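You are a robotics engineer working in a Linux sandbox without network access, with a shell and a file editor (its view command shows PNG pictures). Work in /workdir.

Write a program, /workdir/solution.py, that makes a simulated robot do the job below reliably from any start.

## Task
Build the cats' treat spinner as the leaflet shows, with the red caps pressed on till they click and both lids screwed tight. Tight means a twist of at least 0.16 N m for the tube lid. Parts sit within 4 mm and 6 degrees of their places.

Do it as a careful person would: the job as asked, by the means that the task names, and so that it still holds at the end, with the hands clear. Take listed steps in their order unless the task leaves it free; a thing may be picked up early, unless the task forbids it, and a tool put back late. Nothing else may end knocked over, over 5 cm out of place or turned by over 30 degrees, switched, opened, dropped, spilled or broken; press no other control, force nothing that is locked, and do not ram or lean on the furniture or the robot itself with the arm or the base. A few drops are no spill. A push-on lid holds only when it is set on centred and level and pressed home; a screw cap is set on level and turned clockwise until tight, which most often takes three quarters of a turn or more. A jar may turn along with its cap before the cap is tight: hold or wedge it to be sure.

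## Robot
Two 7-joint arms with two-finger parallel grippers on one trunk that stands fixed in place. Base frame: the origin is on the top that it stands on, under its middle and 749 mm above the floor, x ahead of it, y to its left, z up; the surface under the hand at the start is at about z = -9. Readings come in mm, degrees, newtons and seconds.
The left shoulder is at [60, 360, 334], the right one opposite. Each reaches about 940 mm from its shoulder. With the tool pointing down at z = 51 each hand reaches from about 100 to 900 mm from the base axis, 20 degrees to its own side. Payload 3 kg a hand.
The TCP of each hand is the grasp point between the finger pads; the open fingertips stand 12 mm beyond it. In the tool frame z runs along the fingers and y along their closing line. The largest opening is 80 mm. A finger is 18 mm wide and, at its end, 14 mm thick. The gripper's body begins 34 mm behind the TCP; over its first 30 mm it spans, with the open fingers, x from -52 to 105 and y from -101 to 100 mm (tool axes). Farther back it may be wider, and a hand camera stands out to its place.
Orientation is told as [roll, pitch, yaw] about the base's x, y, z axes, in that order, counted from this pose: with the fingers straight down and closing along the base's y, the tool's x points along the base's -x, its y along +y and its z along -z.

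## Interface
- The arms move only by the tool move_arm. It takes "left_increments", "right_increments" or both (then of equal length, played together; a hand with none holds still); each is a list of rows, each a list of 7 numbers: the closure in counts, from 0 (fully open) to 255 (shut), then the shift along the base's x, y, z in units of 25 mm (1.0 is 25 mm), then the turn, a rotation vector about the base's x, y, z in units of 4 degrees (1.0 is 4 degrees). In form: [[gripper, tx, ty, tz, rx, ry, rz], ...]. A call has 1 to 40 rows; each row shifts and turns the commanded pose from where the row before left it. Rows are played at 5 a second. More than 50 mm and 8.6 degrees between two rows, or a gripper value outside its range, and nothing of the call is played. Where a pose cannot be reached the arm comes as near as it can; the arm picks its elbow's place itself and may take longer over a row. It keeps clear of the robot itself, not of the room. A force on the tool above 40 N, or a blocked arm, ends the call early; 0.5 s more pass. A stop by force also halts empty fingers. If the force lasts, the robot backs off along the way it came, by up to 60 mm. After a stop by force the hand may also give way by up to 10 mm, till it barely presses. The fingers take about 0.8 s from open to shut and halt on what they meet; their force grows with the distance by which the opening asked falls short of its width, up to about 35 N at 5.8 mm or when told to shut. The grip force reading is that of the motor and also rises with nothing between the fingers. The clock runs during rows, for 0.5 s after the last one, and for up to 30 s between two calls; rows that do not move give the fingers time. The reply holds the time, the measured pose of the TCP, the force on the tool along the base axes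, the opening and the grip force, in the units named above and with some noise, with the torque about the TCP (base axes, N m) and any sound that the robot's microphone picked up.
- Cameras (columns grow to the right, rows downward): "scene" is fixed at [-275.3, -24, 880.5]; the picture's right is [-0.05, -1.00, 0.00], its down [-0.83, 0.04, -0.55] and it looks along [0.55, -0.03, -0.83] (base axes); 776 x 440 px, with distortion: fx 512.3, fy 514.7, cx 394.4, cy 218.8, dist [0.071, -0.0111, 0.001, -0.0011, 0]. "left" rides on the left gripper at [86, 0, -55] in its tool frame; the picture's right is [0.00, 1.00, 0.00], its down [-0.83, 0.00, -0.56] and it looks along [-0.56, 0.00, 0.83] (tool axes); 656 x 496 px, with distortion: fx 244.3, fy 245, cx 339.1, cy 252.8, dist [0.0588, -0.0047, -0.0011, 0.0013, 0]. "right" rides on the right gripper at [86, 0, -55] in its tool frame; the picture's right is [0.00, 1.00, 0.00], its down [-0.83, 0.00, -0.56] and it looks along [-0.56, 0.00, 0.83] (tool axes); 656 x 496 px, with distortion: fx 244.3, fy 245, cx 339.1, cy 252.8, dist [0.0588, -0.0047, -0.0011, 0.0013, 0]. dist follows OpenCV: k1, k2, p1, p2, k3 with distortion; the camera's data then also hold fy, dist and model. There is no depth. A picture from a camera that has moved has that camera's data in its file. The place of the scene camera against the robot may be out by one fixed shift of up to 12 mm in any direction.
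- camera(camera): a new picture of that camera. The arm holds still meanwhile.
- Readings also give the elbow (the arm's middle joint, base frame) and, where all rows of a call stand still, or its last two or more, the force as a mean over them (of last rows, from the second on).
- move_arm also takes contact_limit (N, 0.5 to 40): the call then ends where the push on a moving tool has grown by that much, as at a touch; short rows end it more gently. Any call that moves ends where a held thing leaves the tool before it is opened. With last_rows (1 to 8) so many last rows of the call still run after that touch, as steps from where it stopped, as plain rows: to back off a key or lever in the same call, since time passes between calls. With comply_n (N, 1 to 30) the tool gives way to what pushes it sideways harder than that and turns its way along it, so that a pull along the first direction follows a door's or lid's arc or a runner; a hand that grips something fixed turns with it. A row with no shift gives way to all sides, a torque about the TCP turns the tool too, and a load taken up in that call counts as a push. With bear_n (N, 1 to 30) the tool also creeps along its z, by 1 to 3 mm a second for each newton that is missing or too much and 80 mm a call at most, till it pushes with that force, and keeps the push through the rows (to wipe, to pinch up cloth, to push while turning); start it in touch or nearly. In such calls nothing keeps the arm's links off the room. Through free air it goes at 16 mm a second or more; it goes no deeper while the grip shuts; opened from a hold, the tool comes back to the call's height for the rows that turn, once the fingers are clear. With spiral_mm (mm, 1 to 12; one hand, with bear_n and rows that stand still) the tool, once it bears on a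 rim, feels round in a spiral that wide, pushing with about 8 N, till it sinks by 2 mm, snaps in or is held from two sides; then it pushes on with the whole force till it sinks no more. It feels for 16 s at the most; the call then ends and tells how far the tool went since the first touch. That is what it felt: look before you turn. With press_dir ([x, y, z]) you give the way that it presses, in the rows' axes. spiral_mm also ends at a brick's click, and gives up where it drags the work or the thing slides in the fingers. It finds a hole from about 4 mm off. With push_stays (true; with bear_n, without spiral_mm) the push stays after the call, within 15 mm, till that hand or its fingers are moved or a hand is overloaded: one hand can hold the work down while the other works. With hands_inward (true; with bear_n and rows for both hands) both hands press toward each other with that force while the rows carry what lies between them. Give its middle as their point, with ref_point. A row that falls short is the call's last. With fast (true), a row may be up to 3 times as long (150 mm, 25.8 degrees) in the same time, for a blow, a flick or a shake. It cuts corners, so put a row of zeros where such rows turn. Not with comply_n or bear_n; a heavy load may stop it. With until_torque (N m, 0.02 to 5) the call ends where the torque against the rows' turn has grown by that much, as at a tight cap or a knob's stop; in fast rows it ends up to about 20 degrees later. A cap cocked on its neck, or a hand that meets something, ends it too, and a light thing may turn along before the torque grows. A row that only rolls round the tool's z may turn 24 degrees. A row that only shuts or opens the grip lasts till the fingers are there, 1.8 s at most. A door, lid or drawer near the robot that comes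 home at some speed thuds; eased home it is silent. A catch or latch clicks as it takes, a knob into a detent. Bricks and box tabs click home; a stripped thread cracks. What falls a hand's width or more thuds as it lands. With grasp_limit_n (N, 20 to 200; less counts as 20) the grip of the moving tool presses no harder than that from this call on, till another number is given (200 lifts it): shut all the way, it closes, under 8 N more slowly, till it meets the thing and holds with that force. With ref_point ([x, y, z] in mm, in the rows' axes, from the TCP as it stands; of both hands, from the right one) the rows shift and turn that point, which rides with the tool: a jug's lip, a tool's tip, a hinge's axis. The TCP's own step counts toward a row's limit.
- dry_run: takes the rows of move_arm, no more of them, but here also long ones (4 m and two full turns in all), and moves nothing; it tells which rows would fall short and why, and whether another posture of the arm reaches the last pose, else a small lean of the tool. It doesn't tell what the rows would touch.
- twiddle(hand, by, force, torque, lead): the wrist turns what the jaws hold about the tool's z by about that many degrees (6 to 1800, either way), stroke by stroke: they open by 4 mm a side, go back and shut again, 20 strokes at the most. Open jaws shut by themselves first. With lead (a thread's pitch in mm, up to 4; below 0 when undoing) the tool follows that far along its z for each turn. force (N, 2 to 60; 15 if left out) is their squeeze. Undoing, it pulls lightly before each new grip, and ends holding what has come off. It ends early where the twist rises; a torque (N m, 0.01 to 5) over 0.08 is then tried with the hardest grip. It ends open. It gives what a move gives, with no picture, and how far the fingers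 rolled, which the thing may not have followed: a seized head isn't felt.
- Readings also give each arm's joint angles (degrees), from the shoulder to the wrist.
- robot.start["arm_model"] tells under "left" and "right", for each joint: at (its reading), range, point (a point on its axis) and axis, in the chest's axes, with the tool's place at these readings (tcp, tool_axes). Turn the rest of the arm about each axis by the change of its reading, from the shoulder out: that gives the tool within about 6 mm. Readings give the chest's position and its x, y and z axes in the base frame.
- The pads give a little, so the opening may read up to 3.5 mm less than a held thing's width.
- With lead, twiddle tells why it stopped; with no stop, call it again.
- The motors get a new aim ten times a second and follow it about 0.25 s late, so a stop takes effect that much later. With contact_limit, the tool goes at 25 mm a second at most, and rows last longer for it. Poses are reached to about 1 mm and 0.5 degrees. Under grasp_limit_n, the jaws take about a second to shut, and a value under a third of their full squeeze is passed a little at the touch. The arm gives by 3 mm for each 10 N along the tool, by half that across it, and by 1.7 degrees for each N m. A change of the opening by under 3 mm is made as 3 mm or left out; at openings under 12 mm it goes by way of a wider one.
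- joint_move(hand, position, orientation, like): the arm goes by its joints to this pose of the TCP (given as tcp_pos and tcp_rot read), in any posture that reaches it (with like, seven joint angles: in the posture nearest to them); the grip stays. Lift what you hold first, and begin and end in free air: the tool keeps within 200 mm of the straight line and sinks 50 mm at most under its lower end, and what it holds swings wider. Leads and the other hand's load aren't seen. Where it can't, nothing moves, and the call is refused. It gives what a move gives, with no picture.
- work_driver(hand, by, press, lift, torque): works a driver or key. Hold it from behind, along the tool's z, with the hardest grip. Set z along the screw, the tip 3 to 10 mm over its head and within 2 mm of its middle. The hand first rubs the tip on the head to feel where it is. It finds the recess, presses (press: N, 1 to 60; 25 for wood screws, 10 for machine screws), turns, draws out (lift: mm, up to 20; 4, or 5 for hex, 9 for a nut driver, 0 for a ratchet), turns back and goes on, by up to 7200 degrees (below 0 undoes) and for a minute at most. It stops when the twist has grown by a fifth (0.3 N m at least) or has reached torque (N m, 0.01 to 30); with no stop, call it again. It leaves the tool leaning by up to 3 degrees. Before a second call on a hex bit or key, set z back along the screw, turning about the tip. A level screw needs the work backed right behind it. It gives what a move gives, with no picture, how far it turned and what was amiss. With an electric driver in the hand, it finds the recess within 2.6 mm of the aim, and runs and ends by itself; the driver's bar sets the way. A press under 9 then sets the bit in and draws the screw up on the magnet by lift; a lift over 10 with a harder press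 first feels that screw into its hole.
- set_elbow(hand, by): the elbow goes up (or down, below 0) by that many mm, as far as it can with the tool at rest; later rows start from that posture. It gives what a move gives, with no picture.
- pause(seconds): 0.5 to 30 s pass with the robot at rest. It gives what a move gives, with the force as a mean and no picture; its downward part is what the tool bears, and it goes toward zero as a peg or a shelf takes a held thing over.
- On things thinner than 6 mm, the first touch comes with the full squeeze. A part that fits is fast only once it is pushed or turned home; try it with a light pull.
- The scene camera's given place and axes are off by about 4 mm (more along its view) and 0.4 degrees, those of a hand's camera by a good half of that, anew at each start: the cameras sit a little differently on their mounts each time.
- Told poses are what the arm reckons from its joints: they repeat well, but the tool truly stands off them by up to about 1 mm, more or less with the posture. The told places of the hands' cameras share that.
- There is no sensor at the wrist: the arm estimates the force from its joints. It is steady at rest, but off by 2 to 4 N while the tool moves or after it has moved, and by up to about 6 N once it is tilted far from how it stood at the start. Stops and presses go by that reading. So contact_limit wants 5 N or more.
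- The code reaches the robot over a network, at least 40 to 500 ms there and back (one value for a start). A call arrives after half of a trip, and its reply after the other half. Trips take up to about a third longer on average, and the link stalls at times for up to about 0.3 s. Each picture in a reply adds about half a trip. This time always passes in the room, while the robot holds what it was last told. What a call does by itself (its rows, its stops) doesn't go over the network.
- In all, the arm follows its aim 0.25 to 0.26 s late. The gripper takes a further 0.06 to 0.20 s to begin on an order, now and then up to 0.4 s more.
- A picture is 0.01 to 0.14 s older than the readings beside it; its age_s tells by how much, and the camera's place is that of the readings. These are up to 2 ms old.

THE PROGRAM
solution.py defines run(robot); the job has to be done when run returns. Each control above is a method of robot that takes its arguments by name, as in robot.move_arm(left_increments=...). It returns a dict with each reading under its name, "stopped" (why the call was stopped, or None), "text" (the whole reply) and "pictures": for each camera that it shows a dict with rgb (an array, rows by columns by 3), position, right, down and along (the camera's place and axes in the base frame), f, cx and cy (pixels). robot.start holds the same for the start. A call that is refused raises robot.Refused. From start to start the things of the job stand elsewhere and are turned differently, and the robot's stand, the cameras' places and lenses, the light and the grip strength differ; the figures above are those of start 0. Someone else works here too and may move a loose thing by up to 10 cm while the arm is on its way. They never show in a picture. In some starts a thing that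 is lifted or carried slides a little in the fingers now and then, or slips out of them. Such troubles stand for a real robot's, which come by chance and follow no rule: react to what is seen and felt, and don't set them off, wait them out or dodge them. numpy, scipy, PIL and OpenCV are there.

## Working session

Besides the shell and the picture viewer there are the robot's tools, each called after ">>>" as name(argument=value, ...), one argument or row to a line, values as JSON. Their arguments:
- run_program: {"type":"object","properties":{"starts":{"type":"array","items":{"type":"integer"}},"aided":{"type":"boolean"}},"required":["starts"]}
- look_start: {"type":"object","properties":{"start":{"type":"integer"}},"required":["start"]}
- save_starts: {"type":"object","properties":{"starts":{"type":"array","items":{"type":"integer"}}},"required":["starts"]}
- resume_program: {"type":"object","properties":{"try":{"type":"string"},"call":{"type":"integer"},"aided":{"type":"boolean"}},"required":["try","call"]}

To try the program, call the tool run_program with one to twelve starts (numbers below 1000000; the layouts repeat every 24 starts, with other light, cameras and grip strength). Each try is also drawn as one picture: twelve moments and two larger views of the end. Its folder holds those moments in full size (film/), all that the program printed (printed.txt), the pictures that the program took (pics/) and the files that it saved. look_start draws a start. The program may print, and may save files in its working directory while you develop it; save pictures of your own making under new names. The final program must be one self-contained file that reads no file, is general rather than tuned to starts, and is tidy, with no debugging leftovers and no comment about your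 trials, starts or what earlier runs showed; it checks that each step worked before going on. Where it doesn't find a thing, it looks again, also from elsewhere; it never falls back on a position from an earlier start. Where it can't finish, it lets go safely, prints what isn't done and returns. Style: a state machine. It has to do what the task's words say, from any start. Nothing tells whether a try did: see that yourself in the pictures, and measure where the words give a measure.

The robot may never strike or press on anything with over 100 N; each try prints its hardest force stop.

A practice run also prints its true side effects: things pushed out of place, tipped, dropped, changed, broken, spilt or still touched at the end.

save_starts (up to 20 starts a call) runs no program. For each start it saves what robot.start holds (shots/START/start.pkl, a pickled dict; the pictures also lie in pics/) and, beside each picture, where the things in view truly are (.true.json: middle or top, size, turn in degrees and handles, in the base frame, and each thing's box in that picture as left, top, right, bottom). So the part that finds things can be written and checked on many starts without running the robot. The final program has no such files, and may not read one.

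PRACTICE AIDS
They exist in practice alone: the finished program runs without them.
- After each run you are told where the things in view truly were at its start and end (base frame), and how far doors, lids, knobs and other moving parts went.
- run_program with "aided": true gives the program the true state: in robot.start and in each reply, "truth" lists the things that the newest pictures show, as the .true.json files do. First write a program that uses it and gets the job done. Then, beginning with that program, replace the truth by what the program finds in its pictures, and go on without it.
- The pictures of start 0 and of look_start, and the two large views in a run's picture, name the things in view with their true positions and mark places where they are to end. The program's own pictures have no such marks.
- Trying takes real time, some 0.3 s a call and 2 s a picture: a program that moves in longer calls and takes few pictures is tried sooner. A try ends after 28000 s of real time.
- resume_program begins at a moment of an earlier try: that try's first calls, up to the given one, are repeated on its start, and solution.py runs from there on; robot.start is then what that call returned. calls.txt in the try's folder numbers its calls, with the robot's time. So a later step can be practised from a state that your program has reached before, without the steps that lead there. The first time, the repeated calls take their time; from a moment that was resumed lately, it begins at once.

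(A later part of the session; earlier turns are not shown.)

```bash
cd /workdir && cat src/40_vision.py src/50_finding.py src/55_bench.py
```

```text
# ---------------------------------------------------------------- pictures

# Brightness and two colour differences, weighted so that shadows count for little.
CONTRAST = np.array([[0.2, 0.2, 0.2], [1, -1, 0], [0, 1, -1]], np.float32)

# The range of hue and the least saturation.
COLOURS = {"pale wood": (27.5, 42, 0.33), "orange": (12, 27.5, 0.4), "red": (-20, 12, 0.42),
           "teal": (155, 192, 0.3), "warm": (-20, 70, 0.05), "cool": (130, 250, 0.06)}


def sample(image, pixels):
    """The image's values at an (n, m, 2) array of pixel positions."""
    return cv2.remap(image, pixels.astype(np.float32), None, cv2.INTER_LINEAR)


class View:
    """A picture with its camera. The camera's frame has x to the right, y down and z ahead."""

    def __init__(self, picture):
        self.rgb = np.asarray(picture["rgb"], np.float32)
        self.pose = shift(picture["position"])
        left, _, right = np.linalg.svd(np.transpose([picture[axis] for axis in ("right", "down", "along")]))
        self.pose[:3, :3] = left @ right
        self.focal = np.array([picture["f"], picture.get("fy", picture["f"])])
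        self.centre = np.array([picture["cx"], picture["cy"]])
        self.distortion = np.array(picture.get("dist", np.zeros(5)), float)
        self.usable = np.zeros(self.rgb.shape[:2], np.uint8)
        self.usable[3:-3, 3:-3] = 1
        self.masks = {}

    def project(self, points):
        local = (points - place_of(self.pose)) @ self.pose[:3, :3]
        depth = np.maximum(local[..., 2], 0.4 * np.hypot(local[..., 0], local[..., 1]) + 1e-6)
        x, y = local[..., 0] / depth, local[..., 1] / depth
        k1, k2, p1, p2, k3 = self.distortion
        r2 = x * x + y * y
        gain = 1 + r2 * (k1 + r2 * (k2 + r2 * k3))
        return np.stack([x * gain + 2 * p1 * x * y + p2 * (r2 + 2 * x * x),
                         y * gain + 2 * p2 * x * y + p1 * (r2 + 2 * y * y)], -1) * self.focal + self.centre

    def shows(self, points):
        return sample(self.usable, self.project(points)[None])[0] > 0

    def blank_out(self, solids):
        """Marks what these solids cover as not usable."""
        for solid in solids:
            hull = cv2.convexHull(np.rint(self.project(corners(solid))).astype(np.int32))
            cv2.fillConvexPoly(self.usable, hull, 0)
            cv2.polylines(self.usable, [hull], True, 0, 3)

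    def balance(self, table_points):
        """Takes the colour cast out, so that the table top comes out grey."""
        colours = sample(self.rgb, self.project(table_points)[None])[0][self.shows(table_points)] + 1
        greyish = colours[(colours.min(1) > 0.72 * colours.max(1)) & (colours.max(1) < 250)]
        if len(greyish) > 30:
            self.rgb = self.rgb / np.median(greyish / greyish.mean(1, keepdims=True), 0)

    def mask(self, colour):
        """Where the picture has that colour; white is told by the brightness."""
        if colour not in self.masks:
            smooth = cv2.GaussianBlur(self.rgb, (0, 0), 1.5 if colour in ("warm", "cool") else 0.6)
            hue, saturation, value = cv2.split(cv2.cvtColor(smooth, cv2.COLOR_RGB2HSV))
            if colour == "white":
                self.masks[colour] = np.log(smooth[..., 0] + 20) - 5 - saturation * (value > 60)
            else:
                low, high, least = COLOURS[colour]
                self.masks[colour] = np.float32(((hue - low) % 360 < high - low) & (saturation > least))
        return self.masks[colour]

    def edges_seen(self, outline, pose, others=()):
        """The points and directions, in the base frame, of those edges that this view shows."""
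        edges, eye = outline.edges, place_of(inv(pose) @ self.pose)
        rays = eye - edges.points
        rays /= norm(rays, axis=1, keepdims=True)
        a, b = np.sum(rays * edges.face_a, 1), np.sum(rays * edges.face_b, 1)
        index = np.flatnonzero((a * b <= 0) | (~edges.smooth & (np.minimum(a, b) > 0.15)))
        index = index[~hidden_by(outline.solids, edges.points[index], eye)]
        points, along = apply(pose, edges.points[index]), edges.along[index] @ pose[:3, :3].T
        if not len(points):
            return points, along
        keep = self.shows(points) & ~hidden_by(others, points, place_of(self.pose))
        return points[keep], along[keep]

    def normals(self, points, along):
        tangents = self.project(points + 0.1 * along) - self.project(points)
        return tangents[:, ::-1] * (1, -1) / (norm(tangents, axis=1, keepdims=True) + 1e-9)

    def edge_strength(self, pixels, normals, offsets):
        """The contrast across each edge point, at these offsets along its normal."""
        def colours(further):
            across = pixels[:, None] + normals[:, None] * (offsets + further)[:, None]
            beside = normals[:, None, ::-1] * (1, -1)
            return np.mean([sample(self.rgb, across + side * beside) for side in (-1, 0, 1)], 0)

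        before, after = colours(-0.9), colours(0.9)
        brightness = cv2.blur((before + after).max(2) / 2, (25, 1), borderType=cv2.BORDER_REPLICATE)
        return norm((after - before) @ CONTRAST.T, axis=2), brightness + 30


# ---------------------------------------------------------------- fitting shapes to edges

# agreement is the share of the edge points that lie on an edge in the pictures.
Fit = namedtuple("Fit", "pose agreement count")


def nudge(frame, step):
    """The motion by a shift and a turn (six numbers) along and about the axes of a frame."""
    return frame @ shift(step[:3]) @ turn(step[3:]) @ inv(frame)


def edge_slopes(view, points, normals, frame):
    """By how many pixels each edge point moves along its normal for each kind of nudge."""
    pixels = view.project(points)
    return np.transpose([np.sum((view.project(apply(nudge(frame, 0.05 * step), points)) - pixels) * normals, 1)
                         for step in np.eye(6)]) / 0.05


def fit_edges(views, outline, pose, frame, leeway, others=(), reaches=(4, 3, 2, 1.5, 1.5)):
    """Moves a shape onto the edges nearest to it, by about leeway (six numbers, in a frame) at most."""
    leeway, total = np.array(leeway, float), np.zeros(6)
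    for reach in reaches:
        slopes, misses, weights, aligned = [], [], [], []
        for view in views:
            points, along = view.edges_seen(outline, nudge(frame, total * leeway) @ pose, others)
            if len(points) < 5:
                continue
            normals, offsets = view.normals(points, along), np.arange(-2 * reach, 2 * reach + 0.1, 0.5)
            pixels = view.project(points)
            strength, brightness = view.edge_strength(pixels, normals, offsets)
            is_peak = (strength[:, 1:-1] >= strength[:, :-2]) & (strength[:, 1:-1] > strength[:, 2:])
            merit = np.tanh(strength / brightness / 0.25) * np.exp(-0.5 * (offsets / reach) ** 2)
            rows, best = np.arange(len(points)), np.argmax(merit[:, 1:-1] * is_peak, 1)
            before, peak, after = (strength[rows, best + n] for n in range(3))
            between = (after - before) / np.maximum(2 * peak - before - after, 1e-6) / 4
            misses.append(offsets[best + 1] + between.clip(-0.5, 0.5))
            weights.append(is_peak[rows, best] * np.tanh(peak / brightness[rows, best] / 0.08) ** 2)
            slopes.append(edge_slopes(view, points, normals, frame) * leeway)
            lengthwise, _ = view.edge_strength(pixels, normals[:, ::-1] * (1, -1), np.array([-1., 0, 1]))
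            aligned.append(peak > 2 * lengthwise.mean(1))
        if not slopes:
            return Fit(pose, 0, 0)
        slopes, misses, weights, aligned = map(np.concatenate, (slopes, misses, weights, aligned))
        step = np.zeros(6)
        for tolerance in reach * np.array([1, 0.6, 0.4, 0.4]):
            trust = weights / (1 + ((misses - slopes @ step) / tolerance) ** 2) ** 2
            step = np.linalg.solve(slopes.T * trust @ slopes + np.eye(6), slopes.T * trust @ misses - total)
        total += step
    on_edge = (np.abs(misses - slopes @ step) < 1) & (weights > 0.12) & aligned
    return Fit(nudge(frame, total * leeway) @ pose, on_edge.mean(), len(misses))


def seek_edges(views, outline, pose, frame, leeway, others=()):
    """Like fit_edges, but first tries poses all over the leeway for the one that lies on most edges."""
    leeway = np.array(leeway, float)
    steps = np.random.default_rng(0).uniform(-1, 1, (6000, 6))
    steps[::2] *= 0.4
    merit, count = np.zeros(len(steps)), 0
    for view in views:
        points, along = view.edges_seen(outline, pose, others)
        if len(points) < 5:
            continue
        normals, offsets = view.normals(points, along), np.arange(-45, 45.1, 0.5)
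        strength, brightness = view.edge_strength(view.project(points), normals, offsets)
        strength = cv2.dilate(np.tanh(strength / brightness / 0.15), np.ones((1, 3)))
        strength = cv2.GaussianBlur(strength, (9, 1), 1.5)
        moves = (steps * leeway) @ edge_slopes(view, points, normals, frame).T
        columns = np.rint(2 * (moves - offsets[0])).astype(int).clip(0, len(offsets) - 1)
        merit += strength[np.arange(len(points)), columns].sum(1)
        count += len(points)
    best = np.argsort(0.01 * count * norm(steps, axis=1) - merit)[:3]
    fits = [fit_edges(views, outline, nudge(frame, step * leeway * (leeway >= 1)) @ pose, frame, leeway, others)
            for step in [np.zeros(6), *steps[best]]]
    return max(fits, key=lambda fit: fit.agreement + 0.02 * (fit is fits[0]))


# ---------------------------------------------------------------- finding things on the table

# How each thing lies on the table, from the spot under its middle.
LIES = {"board": np.eye(4), "leaflet": np.eye(4), "upright": shift(8 * Z) @ turn(90 * Y),
        "tube": shift(47.5 * Z), "cap": shift(8.5 * Z), "lid": shift(8 * Z)}


def grid(low, high, cell, height=0):
    x, y = np.meshgrid(*(np.arange(a, b + cell / 2, cell) for a, b in zip(low, high)), indexing="ij")
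    return np.stack([x, y, np.full(x.shape, height)], -1)


def pattern(kind, lie):
    """Points that should show a thing's colour, and points that should not."""
    if kind == "leaflet":
        points = grid((-235, -160), (235, 175), 10).reshape(-1, 3)
        points = points[np.isin(points[:, 1], (-160, -130, -10, 130, 170))]
        inside = np.all(np.abs(points) < LEAFLET_SHEET.half, 1)
        return apply(LEAFLET_SHEET.pose, points[inside]), apply(LEAFLET_SHEET.pose, points[~inside])
    solids = placed(lie, SHAPES[kind].solids)
    extent = np.vstack([corners(solid) for solid in solids]).max(0)
    top = BOARD_TOP if kind == "board" else extent[2]
    points = np.vstack([grid(-extent[:2] - 10, extent[:2] + 10, 1.5, height).reshape(-1, 3)
                        for height in np.arange(round(top) - 1, 0, -40)])
    distance = distance_to(solids, points)
    inside, outside = distance < 0, (distance > 3) & (distance < 10)
    if kind == "lid" and lie[2, 2] > 0:
        dotted = norm(points[:, None, :2] - LID_DOTS[:, :2], axis=2).min(1) < LID_DOT_RADIUS
        return points[inside & ~dotted], np.vstack([points[dotted], points[outside][::7]])
    return points[inside], points[outside]


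class TopView:
    """Maps of an area from above, at any height, as the mean of what several views show there."""

    def __init__(self, views, table, low, high, cell):
        self.views, self.cell, self.spots, self.layers = views, cell, grid(low, high, cell, table), {}

    def layer(self, colour, height):
        if (colour, height) not in self.layers:
            total, count = 0, 0.05
            for view in self.views:
                pixels = view.project(self.spots + height * Z)
                usable = np.float32(sample(view.usable, pixels))
                total, count = total + usable * sample(view.mask(colour), pixels), count + usable
            self.layers[colour, height] = total / count
        return self.layers[colour, height]

    def match(self, colour, inside, outside, yaw):
        """For each spot, how much more of the colour the one set of points shows than the other."""
        points = apply(turn(yaw * Z), np.vstack([inside, outside]))
        weights = np.repeat([1 / len(inside), -1 / len(outside)], [len(inside), len(outside)])
        cells, heights = np.rint(points[:, :2] / self.cell).astype(int), np.rint(points[:, 2])
        reach, score = np.abs(cells).max(0), 0
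        for height in np.unique(heights):
            kernel = np.zeros(2 * reach + 1, np.float32)
            np.add.at(kernel, tuple((cells + reach)[heights == height].T), weights[heights == height])
            score += cv2.filter2D(self.layer(colour, height), -1, kernel, borderType=cv2.BORDER_CONSTANT)
        return score

    def candidates(self, kind, colour, lie, others, count):
        """The best matching poses of a thing in that lie and outside the others, with their scores."""
        inside, outside = pattern(kind, lie)
        yaws = {"leaflet": range(-150, -10, 4), "board": range(0, 180, 4), "lid": range(0, 120, 15),
                "upright": range(0, 360, 9)}.get(kind, range(0, 180, 15))
        best, best_yaw = np.zeros(self.spots.shape[:2]), np.zeros(self.spots.shape[:2])
        for yaw in yaws:
            score = self.match(colour, inside, outside, yaw)
            best_yaw[score > best] = yaw
            best = np.maximum(best, score)
        likely = best > 0.25
        best[likely] *= distance_to(others, self.spots[likely] + 8 * Z) > 5
        for _ in range(count):
            cell = np.unravel_index(np.argmax(best), best.shape)
            if best[cell] <= 0.25:
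                break
            yield best[cell], shift(self.spots[cell]) @ turn(best_yaw[cell] * Z) @ lie
            best[norm(self.spots - self.spots[cell], axis=2) < (40 if kind == "upright" else 26)] = 0

    def wall(self):
        """Bearing and distance of the line where the table gives way to the darker, bluish wall."""
        seen = np.any([sample(view.usable, view.project(self.spots)) for view in self.views], 0)
        seen &= self.layer("warm", 0) < 0.1

        def rise(colour, strips, width):
            total, count = (np.convolve(np.bincount(strips, weights, 400), np.ones(width))
                            for weights in (self.layer(colour, 0)[seen], None))
            mean, enough = total / (count + 1e-6), np.tanh(count / width / 60)
            return ((np.roll(mean, -width) - mean) * np.roll(enough, -width) * enough)[70:220]

        lines = []
        for bearing in range(-30, 75):
            strips = (self.spots[seen] @ turn(bearing * Z)[:3, 0] / 5).clip(0).astype(int)
            score = rise("cool", strips, 10) - 2 * rise("white", strips, 2)
            lines.append((score.max(), bearing, 5 * (71 + score.argmax())))
        return max(lines)[1:] if max(lines)[0] > 0.25 else None


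def right_way_round(view, kind, pose, others):
    """A pose, turned to where the view shows the tube's pins or the upright's slot."""
    if kind not in DETAILS:
        return pose
    turns = [angle * Z for angle in range(-88, 90, 8)] if kind == "tube" else [0 * X, 180 * X]
    leeway = (0.1, 0.1, 0.1, 0.01, 0.01, 8 if kind == "tube" else 0.01)
    fits = [fit_edges([view], DETAILS[kind], pose @ turn(by), pose, leeway, others, (3, 2, 1)) for by in turns]
    return max(fits, key=lambda fit: (fit.agreement - 0.3) * fit.count ** 0.3).pose


def settle(views, kind, pose, others):
    """Fits a thing that lies on the table near this pose, in each of the views that show it best."""
    outline, frame, fits = SHAPES[kind], shift(place_of(pose)), []
    leeway = (8, 8, 14, 0.01, 0.01, 4) if kind == "board" else (6, 6, 0.5, 0.01, 0.01, 9)
    shown = [len(view.edges_seen(outline, pose, others)[0]) / norm(place_of(view.pose) - place_of(pose))
             for view in views]
    for index in np.argsort(shown)[-5 if kind == "board" else -3:]:
        if shown[index] >= 0.6 * max(shown):
            found = seek_edges([views[index]], outline, pose, frame, leeway, others).pose
            found = right_way_round(views[index], kind, found, others)
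            fits.append(fit_edges([views[index]], outline, found, frame, np.divide(leeway, 3), others))
    typical = max(fits, key=lambda fit: sum(abs(fit.pose[:3, 0] @ other.pose[:3, 0])
                                            + fit.pose[:3, 2] @ other.pose[:3, 2] for other in fits))
    place = np.median([place_of(fit.pose) for fit in fits], 0)
    return Fit(shift(place - place_of(typical.pose)) @ typical.pose,
               np.median([fit.agreement for fit in fits]), typical.count)


# ---------------------------------------------------------------- what is known of the bench

# The places of the parts on the board, in the leaflet's order of work.
SEATS = {kind: [shift((index * MORTISE_PITCH, 0, height)) for index in indices]
         for kind, indices, height in (("upright", (-1, 0, 1), 74.5), ("tube", (-0.5, 0.5), 105.5),
                                       ("cap", (-1, 0, 1), 141.5), ("lid", (-0.5, 0.5), 153.5))}

# The least product of colour score and edge agreement at which a thing counts as found.
LEAST_MERIT = {"board": 0.3, "leaflet": 0.3, "upright": 0.38, "tube": 0.19, "cap": 0.3, "lid": 0.17}
WHOLE_TABLE = np.array([(-250, -1000), (950, 700)])


def beyond(bearing, distance):
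    """All the space behind an upright plane."""
    return Solid(turn(bearing * Z) @ shift((distance + 500) * X), np.array([500, 2000, 2000]), False)


class Thing:
    """pose is None while it is not known; seat is None while the thing is loose."""

    def __init__(self, kind, colour):
        self.kind, self.colour, self.pose, self.seat = kind, colour, None, None

    def solids(self):
        if self.kind == "leaflet":
            return placed(self.pose, [LEAFLET_SHEET, box((0, 165, 130), (420, 60, 260))])
        return placed(self.pose, SHAPES[self.kind].solids)


class Bench:
    def __init__(self):
        self.table, self.wall = 0, None
        self.board, self.leaflet = Thing("board", "pale wood"), Thing("leaflet", "warm")
        self.parts = [Thing(kind, colour) for kind, colour, count in (
            ("upright", "orange", 3), ("tube", "teal", 1), ("tube", "orange", 1),
            ("cap", "red", 3), ("lid", "white", 2)) for _ in range(count)]
        self.things = [self.board, self.leaflet] + self.parts

    def missing(self):
        return [thing for thing in self.things if thing.pose is None]

    def loose(self):
        return [part for part in self.parts if part.pose is not None and part.seat is None]

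    def fitted(self):
        return [part for part in self.parts if part.seat is not None]

    def open_seats(self, kind):
        taken = [part.seat for part in self.fitted() if part.kind == kind]
        return [seat for seat in range(len(SEATS[kind])) if seat not in taken]

    def solids(self, *without):
        return [solid for thing in self.things if thing.pose is not None and thing not in without
                for solid in thing.solids()]

    def bounds(self):
        """The space that the arms stay out of: all but a little, until the bench has been seen."""
        if self.wall is None or self.leaflet.pose is None:
            return [beyond(0, 700), beyond(28, 620), beyond(55, 530), box((1300, 0, 0), (1800, 3000, 560))]
        bearing, distance = self.wall
        places = np.array([place_of(thing.pose) for thing in self.things if thing.pose is not None])
        return [beyond(bearing, distance - 8)] + [
            beyond(side, max(780, 170 + (places @ turn(side * Z)[:3, 0]).max()))
            for side in (bearing - 90, bearing + 90)]

    def obstacles(self, *without, floor=0):
        return self.bounds() + self.solids(*without) + [box((0, 0, self.table + floor - 200), (4000, 4000, 400))]

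    def on_table(self, spot):
        """Whether a spot is sure to be on the table top."""
        return spot[0] > 60 and -420 < spot[1] < 330

    def bare_table(self, eye):
        """Points of the empty table top round the spot under a camera."""
        reach = 1.2 * (eye[2] - self.table) + 100
        points = grid(eye[:2] - reach, eye[:2] + reach, reach / 30, self.table).reshape(-1, 3)
        points = points[(points[:, 0] > 100) & (np.abs(points[:, 1]) < 560)]
        return points[distance_to(self.bounds()[:3] + self.solids() + ROBOT_BODY, points) > 25]

    def find(self, views, things, area=WHOLE_TABLE):
        """Looks for these things in an area, and notes the poses of those that it finds."""
        top = None
        for thing in things:
            large = thing in (self.board, self.leaflet)
            if large or top is None or top.cell > 3:
                top = TopView(views, self.table, *area, 6 if large else 2.5)
            others, best = self.solids(thing, *(self.fitted() if large else ())) + ROBOT_BODY, LEAST_MERIT[thing.kind]
            for score, pose in top.candidates(thing.kind, thing.colour, LIES[thing.kind], others, 1 if large else 4):
                fit = Fit(pose, score, 0) if thing is self.leaflet else settle(views, thing.kind, pose, others)
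                if fit.agreement * score > best:
                    best = fit.agreement * score
                    self.put(thing, fit.pose)

    def put(self, thing, pose):
        """Notes a thing's pose; what is fitted to the board goes with it."""
        if thing is self.board:
            self.table = place_of(pose)[2]
            for part in self.fitted():
                part.pose = pose @ part.on_board
        thing.pose = pose

    def fit(self, part, seat, pose):
        part.seat, part.pose, part.on_board = seat, pose, inv(self.board.pose) @ pose

    def track_board(self, view, spot):
        """Brings the pose of the board and all that is on it up to date, most exactly at that spot."""
        built = [self.board] + self.fitted()
        outline = joined([(inv(self.board.pose) @ thing.pose, SHAPES[thing.kind]) for thing in built])
        fit = seek_edges([view], outline, self.board.pose, shift(spot), (3, 3, 2, 0.3, 0.3, 1.5),
                         self.solids(*built) + ROBOT_BODY)
        if fit.count >= 60 and fit.agreement >= 0.45:
            self.put(self.board, nudge(shift(spot), [0, 0, 0, *np.degrees(np.cross(fit.pose[:3, 2], Z))]) @ fit.pose)
        return fit.count < 60 or fit.agreement >= 0.45

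    def track_loose(self, view, wanted):
        """Brings the loose parts that a view shows well up to date, and above all the wanted one."""
        for part in self.loose():
            outline, others, place = SHAPES[part.kind], self.solids(part) + ROBOT_BODY, place_of(part.pose)
            points = np.vstack([corners(solid) for solid in part.solids()])
            if part is not wanted and (norm(place - place_of(view.pose)) > 350 or not view.shows(points).all()
                                       or hidden_by(others, points, place_of(view.pose)).any()):
                continue
            fit = seek_edges([view], outline, part.pose, shift(place), (3, 3, 0.3, 0.01, 0.01, 4), others)
            if fit.agreement < (0.42 if part is wanted else 0.3):
                part.pose = None
                self.find([view], [part], (place[:2] - 180, place[:2] + 180))
            elif part is wanted:
                part.pose = right_way_round(view, part.kind, fit.pose, others)
```

```bash
cd /workdir && cat src/60_hands.py src/65_eyes.py src/70_planning.py
```

```text
# ---------------------------------------------------------------- moving

PARKED = np.array([25., -44, 0, 95, 0, 140, 0])


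class Setback(Exception):
    """A step did not work; the state machine decides how to go on."""


class OutOfReach(Setback):
    """The robot cannot or will not go where it was sent."""


def tool_at(position, yaw=0, pitch=0):
    return shift(position) @ turn(yaw * Z) @ turn(pitch * Y) @ TOOL_DOWN


class Hands:
    """The robot's controls in terms of poses, with the latest readings."""

    def __init__(self, robot):
        self.robot, self.reading = robot, robot.start
        self.arms = {side: Arm(side, robot.start) for side in SIDES}
        self.closure = dict.fromkeys(SIDES, 0)

    def tool(self, side):
        pose = shift(self.reading[side + "_tcp_pos"])
        pose[:3, :3] = Rotation.from_euler("xyz", self.reading[side + "_tcp_rot"], degrees=True).as_matrix()
        return pose @ TOOL_DOWN

    def posture(self, side):
        return np.array(self.reading[side + "_joint angles"])

    def opening(self, side):
        return self.reading[side + "_opening"]

    def heard(self, sound):
        return sound in self.reading.get("heard", "")

    def fell_short(self):
        return "out of reach" in self.reading["text"]

    def call(self, control, **arguments):
        """Runs a control and tells whether it ran to its end."""
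        try:
            self.reading = getattr(self.robot, control)(**arguments)
        except self.robot.Refused as refusal:
            raise OutOfReach(f"{control} was refused: {refusal}") from None
        return not self.reading["stopped"]

    def rows(self, side, tools, step):
        rows, last = [], self.tool(side)
        for tool in tools:
            offset, rotation = place_of(tool) - place_of(last), turn_of(tool @ inv(last))
            count = min(int(max(norm(offset) / step, norm(rotation) / 7)) + 1, 36 // len(tools))
            rows += [[self.closure[side], *(offset / count / 25).tolist(),
                      *(rotation / count / 4).tolist()]] * count
            last = tool
        return rows

    def move(self, side, *tools, step=30, rest=0, **options):
        """Goes straight through these poses, then stands still for some rows."""
        rows = self.rows(side, tools, step) + [[self.closure[side], 0, 0, 0, 0, 0, 0]] * rest
        return self.call("move_arm", **{side + "_increments": rows}, **options)

    def move_by(self, side, offset, **options):
        return self.move(side, shift(offset) @ self.tool(side), **options)

    def grip(self, side, opening):
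        closure = int(round(255 * (1 - opening / 80)))
        if closure != self.closure[side]:
            self.closure[side] = closure
            self.move(side, rest=1)

    def swing(self, side, posture):
        """Goes by the joints, in legs short enough for the tool to stay near a straight line."""
        arm, start = self.arms[side], self.posture(side)
        tips = place_of(arm.frames(np.linspace(start, posture, 15))[:, 7])
        if (norm(tips - np.linspace(tips[0], tips[-1], 15), axis=1).max() > 120
                or tips[:, 2].min() < min(tips[0, 2], tips[-1, 2]) - 25):
            return self.swing(side, (start + posture) / 2) and self.swing(side, posture)
        tool = arm.tool(posture)
        angles = Rotation.from_matrix((tool @ TOOL_DOWN)[:3, :3]).as_euler("xyz", degrees=True)
        return self.call("joint_move", hand=side, position=place_of(tool).tolist(),
                         orientation=angles.tolist(), like=posture.tolist())


class Eyes:
    """The hands' cameras. Where each truly sits is worked out from how it sees its own fingers."""

    def __init__(self, hands, bench):
        self.hands, self.bench, self.corrections = hands, bench, {}

    def shoot(self, side):
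        """A picture taken at rest, with the tool's pose and opening."""
        self.hands.call("pause", seconds=0.6)
        picture = self.hands.robot.camera(camera=side)["pictures"][side]
        return picture, self.hands.tool(side), self.hands.opening(side)

    def calibrate(self, side, shots):
        views = [View(picture) for picture, _, _ in shots]
        for view, (_, tool, _) in zip(views, shots):
            view.pose = inv(tool) @ view.pose
        mount = views[0].pose
        fit = seek_edges(views, FINGERS, np.eye(4), mount, (7, 7, 11, 0.05, 0.05, 0.2))
        if fit.agreement < 0.4:
            raise Setback(f"the {side} camera does not make out its fingers")
        self.corrections[side] = inv(mount) @ inv(fit.pose) @ mount

    def view(self, side, picture, tool, opening):
        view = View(picture)
        view.pose = view.pose @ self.corrections[side]
        view.blank_out(placed(tool, hand_in_view(opening)))
        view.balance(self.bench.bare_table(place_of(view.pose)))
        return view

    def look(self, side):
        return self.view(side, *self.shoot(side))


# ---------------------------------------------------------------- choosing what to move how

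# tool is the tool's pose in the part's frame.
Grasp = namedtuple("Grasp", "cost tool width")

# A way to take a part; lift leads from the grasp to where the arm is free to travel.
Pick = namedtuple("Pick", "cost side tool width opening lift")

# A move of a part to a seat, or with seat None to a better spot on the table.
# goal is the part's pose in the frame of its seat, or in the base frame.
Move = namedtuple("Move", "cost part pick seat goal")

# Heights of a part above its seat: where it first may touch, and where it is clear of everything.
ENTRY = {"upright": 20, "tube": 31, "cap": 9, "lid": 8}
CLEAR = {"upright": 95, "tube": 115, "cap": 50, "lid": 40}
TRAVEL_HEIGHT = 80
LIFT = 115
HOVER = 40
STROKE = 54

SYMMETRIES = {kind: [turn(angle * Z) for angle in range(0, 360, 30 if kind == "lid" else 180)]
              for kind in SEATS}

# Tilts from which a part that is let go on the table settles into its proper lie.
SETTLING_TILTS = {"upright": [20 * Y, 58 * X], "tube": [], "cap": [15 * Y, 30 * Y, 20 * X, 45 * X],
                  "lid": [25 * Y, 25 * X, 45 * Y, 45 * X]}


def top_grasps(height, width, yaws=(0,)):
    return [Grasp(abs(pitch) / 12 + abs(yaw) / 10, tool_at((0, 0, height + abs(pitch) / 15), yaw, pitch), width)
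            for yaw in yaws for pitch in (0, 15, -15, 30, -25)]


# The grasps with which a part can be fitted. The slanted ones stand an upright up without letting go.
GRASPS = {"upright": [Grasp(cost, tool_at((-7.5, 0, z), 0, -slant), 40)
                      for slant, z, cost in ((45, 37.5, 0), (45, 52, 0.6), (55, 42, 0.4), (65, 52, 1.2))],
          "tube": top_grasps(29, 44, (0, 20, -20)), "cap": top_grasps(6, 46.5), "lid": top_grasps(6.5, 49.5)}

# Where else the fingers can close on a part: cost, height in the part, yaw of the grasp, width.
PINCHES = {"upright": [(abs(z) / 50, z, 0, 40) for z in (0, -45, 45)] + [(0.5, z, 90, 16) for z in (-25, 20)],
           "tube": [(cost, z, yaw, 44) for cost, z in ((0, 29), (0.5, 34), (0.6, -22)) for yaw in range(0, 180, 15)],
           "cap": [(0, 0, 0, 46.5), (0, 0, 90, 22.5)], "lid": [(0, 0, 0, 49.5)]}


def heights_of(kind, pose):
    return np.concatenate([corners(solid)[:, 2] for solid in placed(pose, SHAPES[kind].solids)])


def any_grasps(kind, pose):
    """Grasps from above for a part in any pose, with the fingertips short of what it lies on."""
    for (cost, z, yaw, width), symmetry in itertools.product(PINCHES[kind], SYMMETRIES[kind]):
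        tips = finger_balls(width + 7)
        for pitch in np.arange(-180, 180, 7.5):
            tool = pose @ symmetry @ tool_at((0, 0, z), yaw, pitch)
            slant = angle_between(tool[:3, 2], -Z)
            if slant > 62:
                continue
            rise = max(0, heights_of(kind, pose).min() + 2.5 - (apply(tool, tips[:, :3])[:, 2] - tips[:, 3]).min())
            tool = inv(pose) @ shift(rise * Z) @ tool
            tool = tool @ shift(apply(inv(tool), z * Z[None])[0, 1] * Y)
            palm_gap = (distance_to(SHAPES[kind].solids, apply(tool, HAND_BALLS[:, :3])) - HAND_BALLS[:, 3]).min()
            on_pins = kind == "tube" and distance_to(placed(tool, hand_in_view(width)),
                                                     DETAILS[kind].edges.points).min() < 4.5
            if rise < 10.5 and palm_gap > 2 and not on_pins:
                yield Grasp(cost + (slant / 25) ** 2, tool, width)


def touches(kind, pose):
    """Poses of the shut hand with its fingertips on top of a part, as grasps without width."""
    points = [0 * X] + {"upright": [-45 * Z, 28 * Z], "cap": [-11 * Y, 11 * Y]}.get(kind, [])
    for point, yaw, pitch in itertools.product(points, range(0, 360, 20), (0, 25, -20, -35, 45, 60)):
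        spot = (*apply(pose, point[None])[0, :2], heights_of(kind, pose).max())
        tool = tool_at(spot, yaw, pitch) @ shift((9 * np.sign(pitch), 0, -12))
        yield Grasp(abs(pitch) / 40 + norm(point) / 60, inv(pose) @ tool, 0)


def screwing_poses(lid, board):
    """The two poses of the tool round a lid that have the fingers midway between the caps."""
    return [tool_at(place_of(lid) + 5 * Z, yaw_of(board) + yaw) for yaw in (0, 180)]


def load_balls(kind, pose):
    """Balls that fill the extent of a part in that pose."""
    extent = np.vstack([corners(solid) for solid in SHAPES[kind].solids]).max(0) - 4
    points = np.array(list(itertools.product(*(np.linspace(-half, half, int(half / 11) + 2) for half in extent))))
    return np.column_stack([apply(pose, points), np.full(len(points), 9)])


def way_down(tool, lift):
    return [shift(lift) @ tool, shift(HOVER * Z) @ tool, tool]


def way_in(kind, goal, grasp, board):
    """The poses that the tool goes through to fit a part."""
    tools = [shift(CLEAR[kind] * Z) @ goal @ grasp, goal @ grasp]
    if kind == "lid":
        middle = nearest_in_turn(screwing_poses(goal, board), tools[1])
        tools += [middle @ turn(side * STROKE / 2 * Z) for side in (-1, 1)] + tools[1:]
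    return tools


class Planner:
    """Finds the least awkward next move. failures lists the poses at which a hand has had trouble."""

    EASY = 7

    def __init__(self, bench, arms, failures=()):
        self.bench, self.arms, self.failures, self.known = bench, arms, failures, {}

    def room(self, side, solids, opening):
        other = OTHER[side]
        return Room(self.arms[side], solids, self.arms[other].balls(PARKED)[0][0], opening)

    def reach_cost(self, side, solids, opening, tools):
        """How awkward it is to go through these poses; infinite if it cannot be done."""
        failed = sum(weight for weight, hand, aim in self.failures if hand == side and near(tools[-1], aim, 25, 12))
        return min(self.room(side, solids, opening).postures_along(tools)[1], default=np.inf) + failed

    def pick(self, part, pose, side, grasp):
        """How to take a part with this grasp, or None."""
        tool, things, solids = pose @ grasp.tool, self.bench.solids(part), self.bench.obstacles(part)
        spares = ((16, 2, 0), (7, 0.5, 0.8), (4, 0.5, 2)) if grasp.width else ((0, 2, 0),)
        openings = [(cost, grasp.width + spare) for spare, gap, cost in spares
                    if self.room(side, things, grasp.width + spare).tip_gap(tool) > gap]
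        if not openings or self.room(side, solids, grasp.width).hand_gap(tool) < 1.5:
            return None
        cost, opening = openings[0]
        inward = (np.array([450, 0, 0]) - place_of(tool)) * (1, 1, 0)
        best = Pick(np.inf, side, grasp.tool, grasp.width, opening, None)
        for aside in (0 * X, 60 * inward / norm(inward), 130 * inward / norm(inward)):
            lift = LIFT * Z + aside
            swept = load_balls(part.kind, pose)[:, None, :3] + np.linspace(HOVER * Z, lift, 5)
            if best.cost > 5 and distance_to(things, swept).min() > 5:
                best = min(best, best._replace(lift=lift, cost=norm(aside) / 100 + self.reach_cost(
                    side, solids, opening, way_down(tool, lift))), key=first)
        return best._replace(cost=best.cost + cost + grasp.cost) if best.cost < np.inf else None

    def best_fit(self, kind, seat, side, grasp, filled=()):
        """The cost and the part's turn for fitting it, if the seats in filled were taken before."""
        key = (kind, seat, side, grasp.tool.tobytes(), frozenset(filled))
            board = self.bench.board.pose
            seats = [board @ pose for pose in SEATS[kind]]
            solids = self.bench.obstacles() + [solid for other in filled
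                                               for solid in placed(seats[other], SHAPES[kind].solids)]
            self.known[key] = min(((self.reach_cost(side, solids, grasp.width + 12,
                                                    way_in(kind, seats[seat] @ goal, grasp.tool, board)), goal)
                                   for goal in (np.eye(4), turn(180 * Z))), key=first)

    def next_seats(self, kind):
        """The seats that may be filled next, with the cost that each choice adds for the rest."""
        seats = self.bench.open_seats(kind)
        if kind != "upright":
            return dict.fromkeys(seats, 0)

        def cost_after(order):
            return sum(min(50, *(grasp.cost + self.best_fit(kind, seat, side, grasp, order[:index])[0]
                                 for side in SIDES for grasp in GRASPS[kind]))
                       for index, seat in enumerate(order) if index)

        return {seat: min(cost_after(order) for order in itertools.permutations(seats) if order[0] == seat)
                for seat in seats}

    def fitting_move(self, part, pose):
        """The best move of a part from that pose to a seat."""
        seats, best = self.next_seats(part.kind), Move(np.inf, part, None, None, None)
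        for grasp, side in itertools.product(GRASPS[part.kind], SIDES):
            if grasp.cost >= best.cost:
                continue
            cost, goal, seat = min((self.best_fit(part.kind, seat, side, grasp) + (seat,) for seat in seats),
                                   key=lambda fit: fit[0] + seats[fit[2]])
            cost += seats[seat] - min(seats.values())
            for symmetry in SYMMETRIES[part.kind]:
                if cost + grasp.cost + 0.3 < best.cost:
                    pick = self.pick(part, pose, side, grasp._replace(tool=symmetry @ grasp.tool))
                    if pick and cost + pick.cost < best.cost:
                        best = Move(cost + pick.cost, part, pick, seat, goal @ inv(symmetry))
        return best

    def free_spots(self, part):
        """Spots on the table that both arms reach and that have much room round them."""
        spots = grid((220, -380), (560, 300), 20, self.bench.table).reshape(-1, 3)
        room = np.minimum(distance_to(self.bench.solids(part), spots + 8 * Z),
                          distance_to(self.bench.bounds() + self.bench.leaflet.solids() + ROBOT_BODY, spots) - 70)
        merit = np.where(room > 55, room.clip(0, 130) - norm(spots[:, :2] - (370, 0), axis=1) / 8, -np.inf)
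        for _ in range(5):
            if merit.max() > -np.inf:
                spot = spots[merit.argmax()]
                merit[norm(spots - spot, axis=1) < 90] = -np.inf
                yield spot

    def resting_poses(self, part, tilts):
        """Poses in which a part may be let go on the table, each with the pose in which it then lies."""
        kind, table = part.kind, self.bench.table
        faces = (0, 180) if kind == "upright" else (0,)
        for spot, yaw, face in itertools.product(self.free_spots(part), range(0, 360, 45), faces):
            frame, lie = shift(spot) @ turn(yaw * Z), LIES[kind] @ turn(face * Z)
            if distance_to(self.bench.solids(part), load_balls(kind, frame @ lie)[:, :3]).min() > 30:
                for pose in (frame @ turn(tilt) @ lie for tilt in tilts):
                    yield shift((table - heights_of(kind, pose).min()) * Z) @ pose, frame @ lie

    def laying_move(self, part, picks):
        """The best move that lays a part down, with one of these picks, where it can be taken for fitting."""
        solids, best = self.bench.obstacles(part), Move(np.inf, part, None, None, None)
        for tilts in [[0 * X]] + [[tilt, -tilt] for tilt in SETTLING_TILTS[part.kind]]:
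            for goal, settled in self.resting_poses(part, tilts) if picks and best.cost > 11 else ():
                cost, pick = min(((pick.cost + self.reach_cost(pick.side, solids, pick.width + 12,
                                                               way_down(goal @ pick.tool, LIFT * Z)), pick)
                                  for pick in picks), key=first)
                if 3.5 + 0.6 * cost < best.cost:
                    cost += min(self.fitting_move(part, settled).cost, 50)
                    best = min(best, Move(3 + 0.6 * cost, part, pick, None, goal), key=first)
        return best

    def picks(self, part, grasps):
        picks = [self.pick(part, part.pose, side, grasp) for grasp in grasps for side in SIDES]
        return sorted(filter(None, picks), key=first)

    def drawing_move(self, part):
        """The best move that draws a part along the table, out of a spot where it is hard to grasp."""
        bench, best = self.bench, Move(np.inf, part, None, None, None)
        if abs(heights_of(part.kind, part.pose).max() - bench.table - 16) > 3:
            return best
        points = load_balls(part.kind, part.pose)[:, :3]
        near_by = bench.solids(part) + bench.bounds() + MAST
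        slides = [reach * turn(bearing * Z)[:3, 0] for reach in (40, 80, 130) for bearing in range(0, 360, 15)]
        slides = [slide for slide in slides if bench.on_table(place_of(part.pose) + slide) and distance_to(
            near_by + FEET, points[:, None] + np.linspace(0.2 * slide, slide, 9)).min() > 10]

        def room_after(slide):
            return (min(distance_to(near_by + ROUND_FEET, points + slide).min(), 50)
                    + min(distance_to(MAST + ROUND_FEET, points + slide).max(), 160))

        slides = sorted((slide for slide in slides if room_after(slide) > room_after(0) + 15), key=room_after)
        for pick in self.picks(part, touches(part.kind, part.pose))[:5] if slides else ():
            for slide in slides[-8:]:
                goal = shift(slide) @ part.pose
                tools = [part.pose @ pick.tool, goal @ pick.tool, shift(LIFT * Z) @ goal @ pick.tool]
                cost = pick.cost + self.reach_cost(pick.side, bench.obstacles(part), 0, tools)
                best = min(best, Move(8 + 0.4 * cost - room_after(slide) / 80, part, pick, None, goal), key=first)
        return best

    def best_move(self, kind):
        parts = [part for part in self.bench.loose() if part.kind == kind]
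        best = min((self.fitting_move(part, part.pose) for part in parts), key=first)
        for part in parts:
            if best.cost > self.EASY:
                picks = self.picks(part, any_grasps(kind, part.pose))
                best = min(best, self.laying_move(part, picks[:6]), key=first)
                if best.cost > self.EASY and not any(pick.cost < 6 for pick in picks):
                    best = min(best, self.drawing_move(part), key=first)
        return best if best.cost < np.inf else self.clearing_move(parts)

    def clearing_move(self, parts):
        """A move that takes another loose part out of the way of these, or None."""
        solids = [solid for part in parts for solid in part.solids()]
        others = [(distance_to(solids, place_of(other.pose)), other) for other in self.bench.loose()]
        for distance, other in sorted(others, key=first):
            if distance < 130 and other not in parts:
                move = self.laying_move(other, self.picks(other, any_grasps(other.kind, other.pose))[:6])
                if move.cost < np.inf:
                    return move
        return None
```

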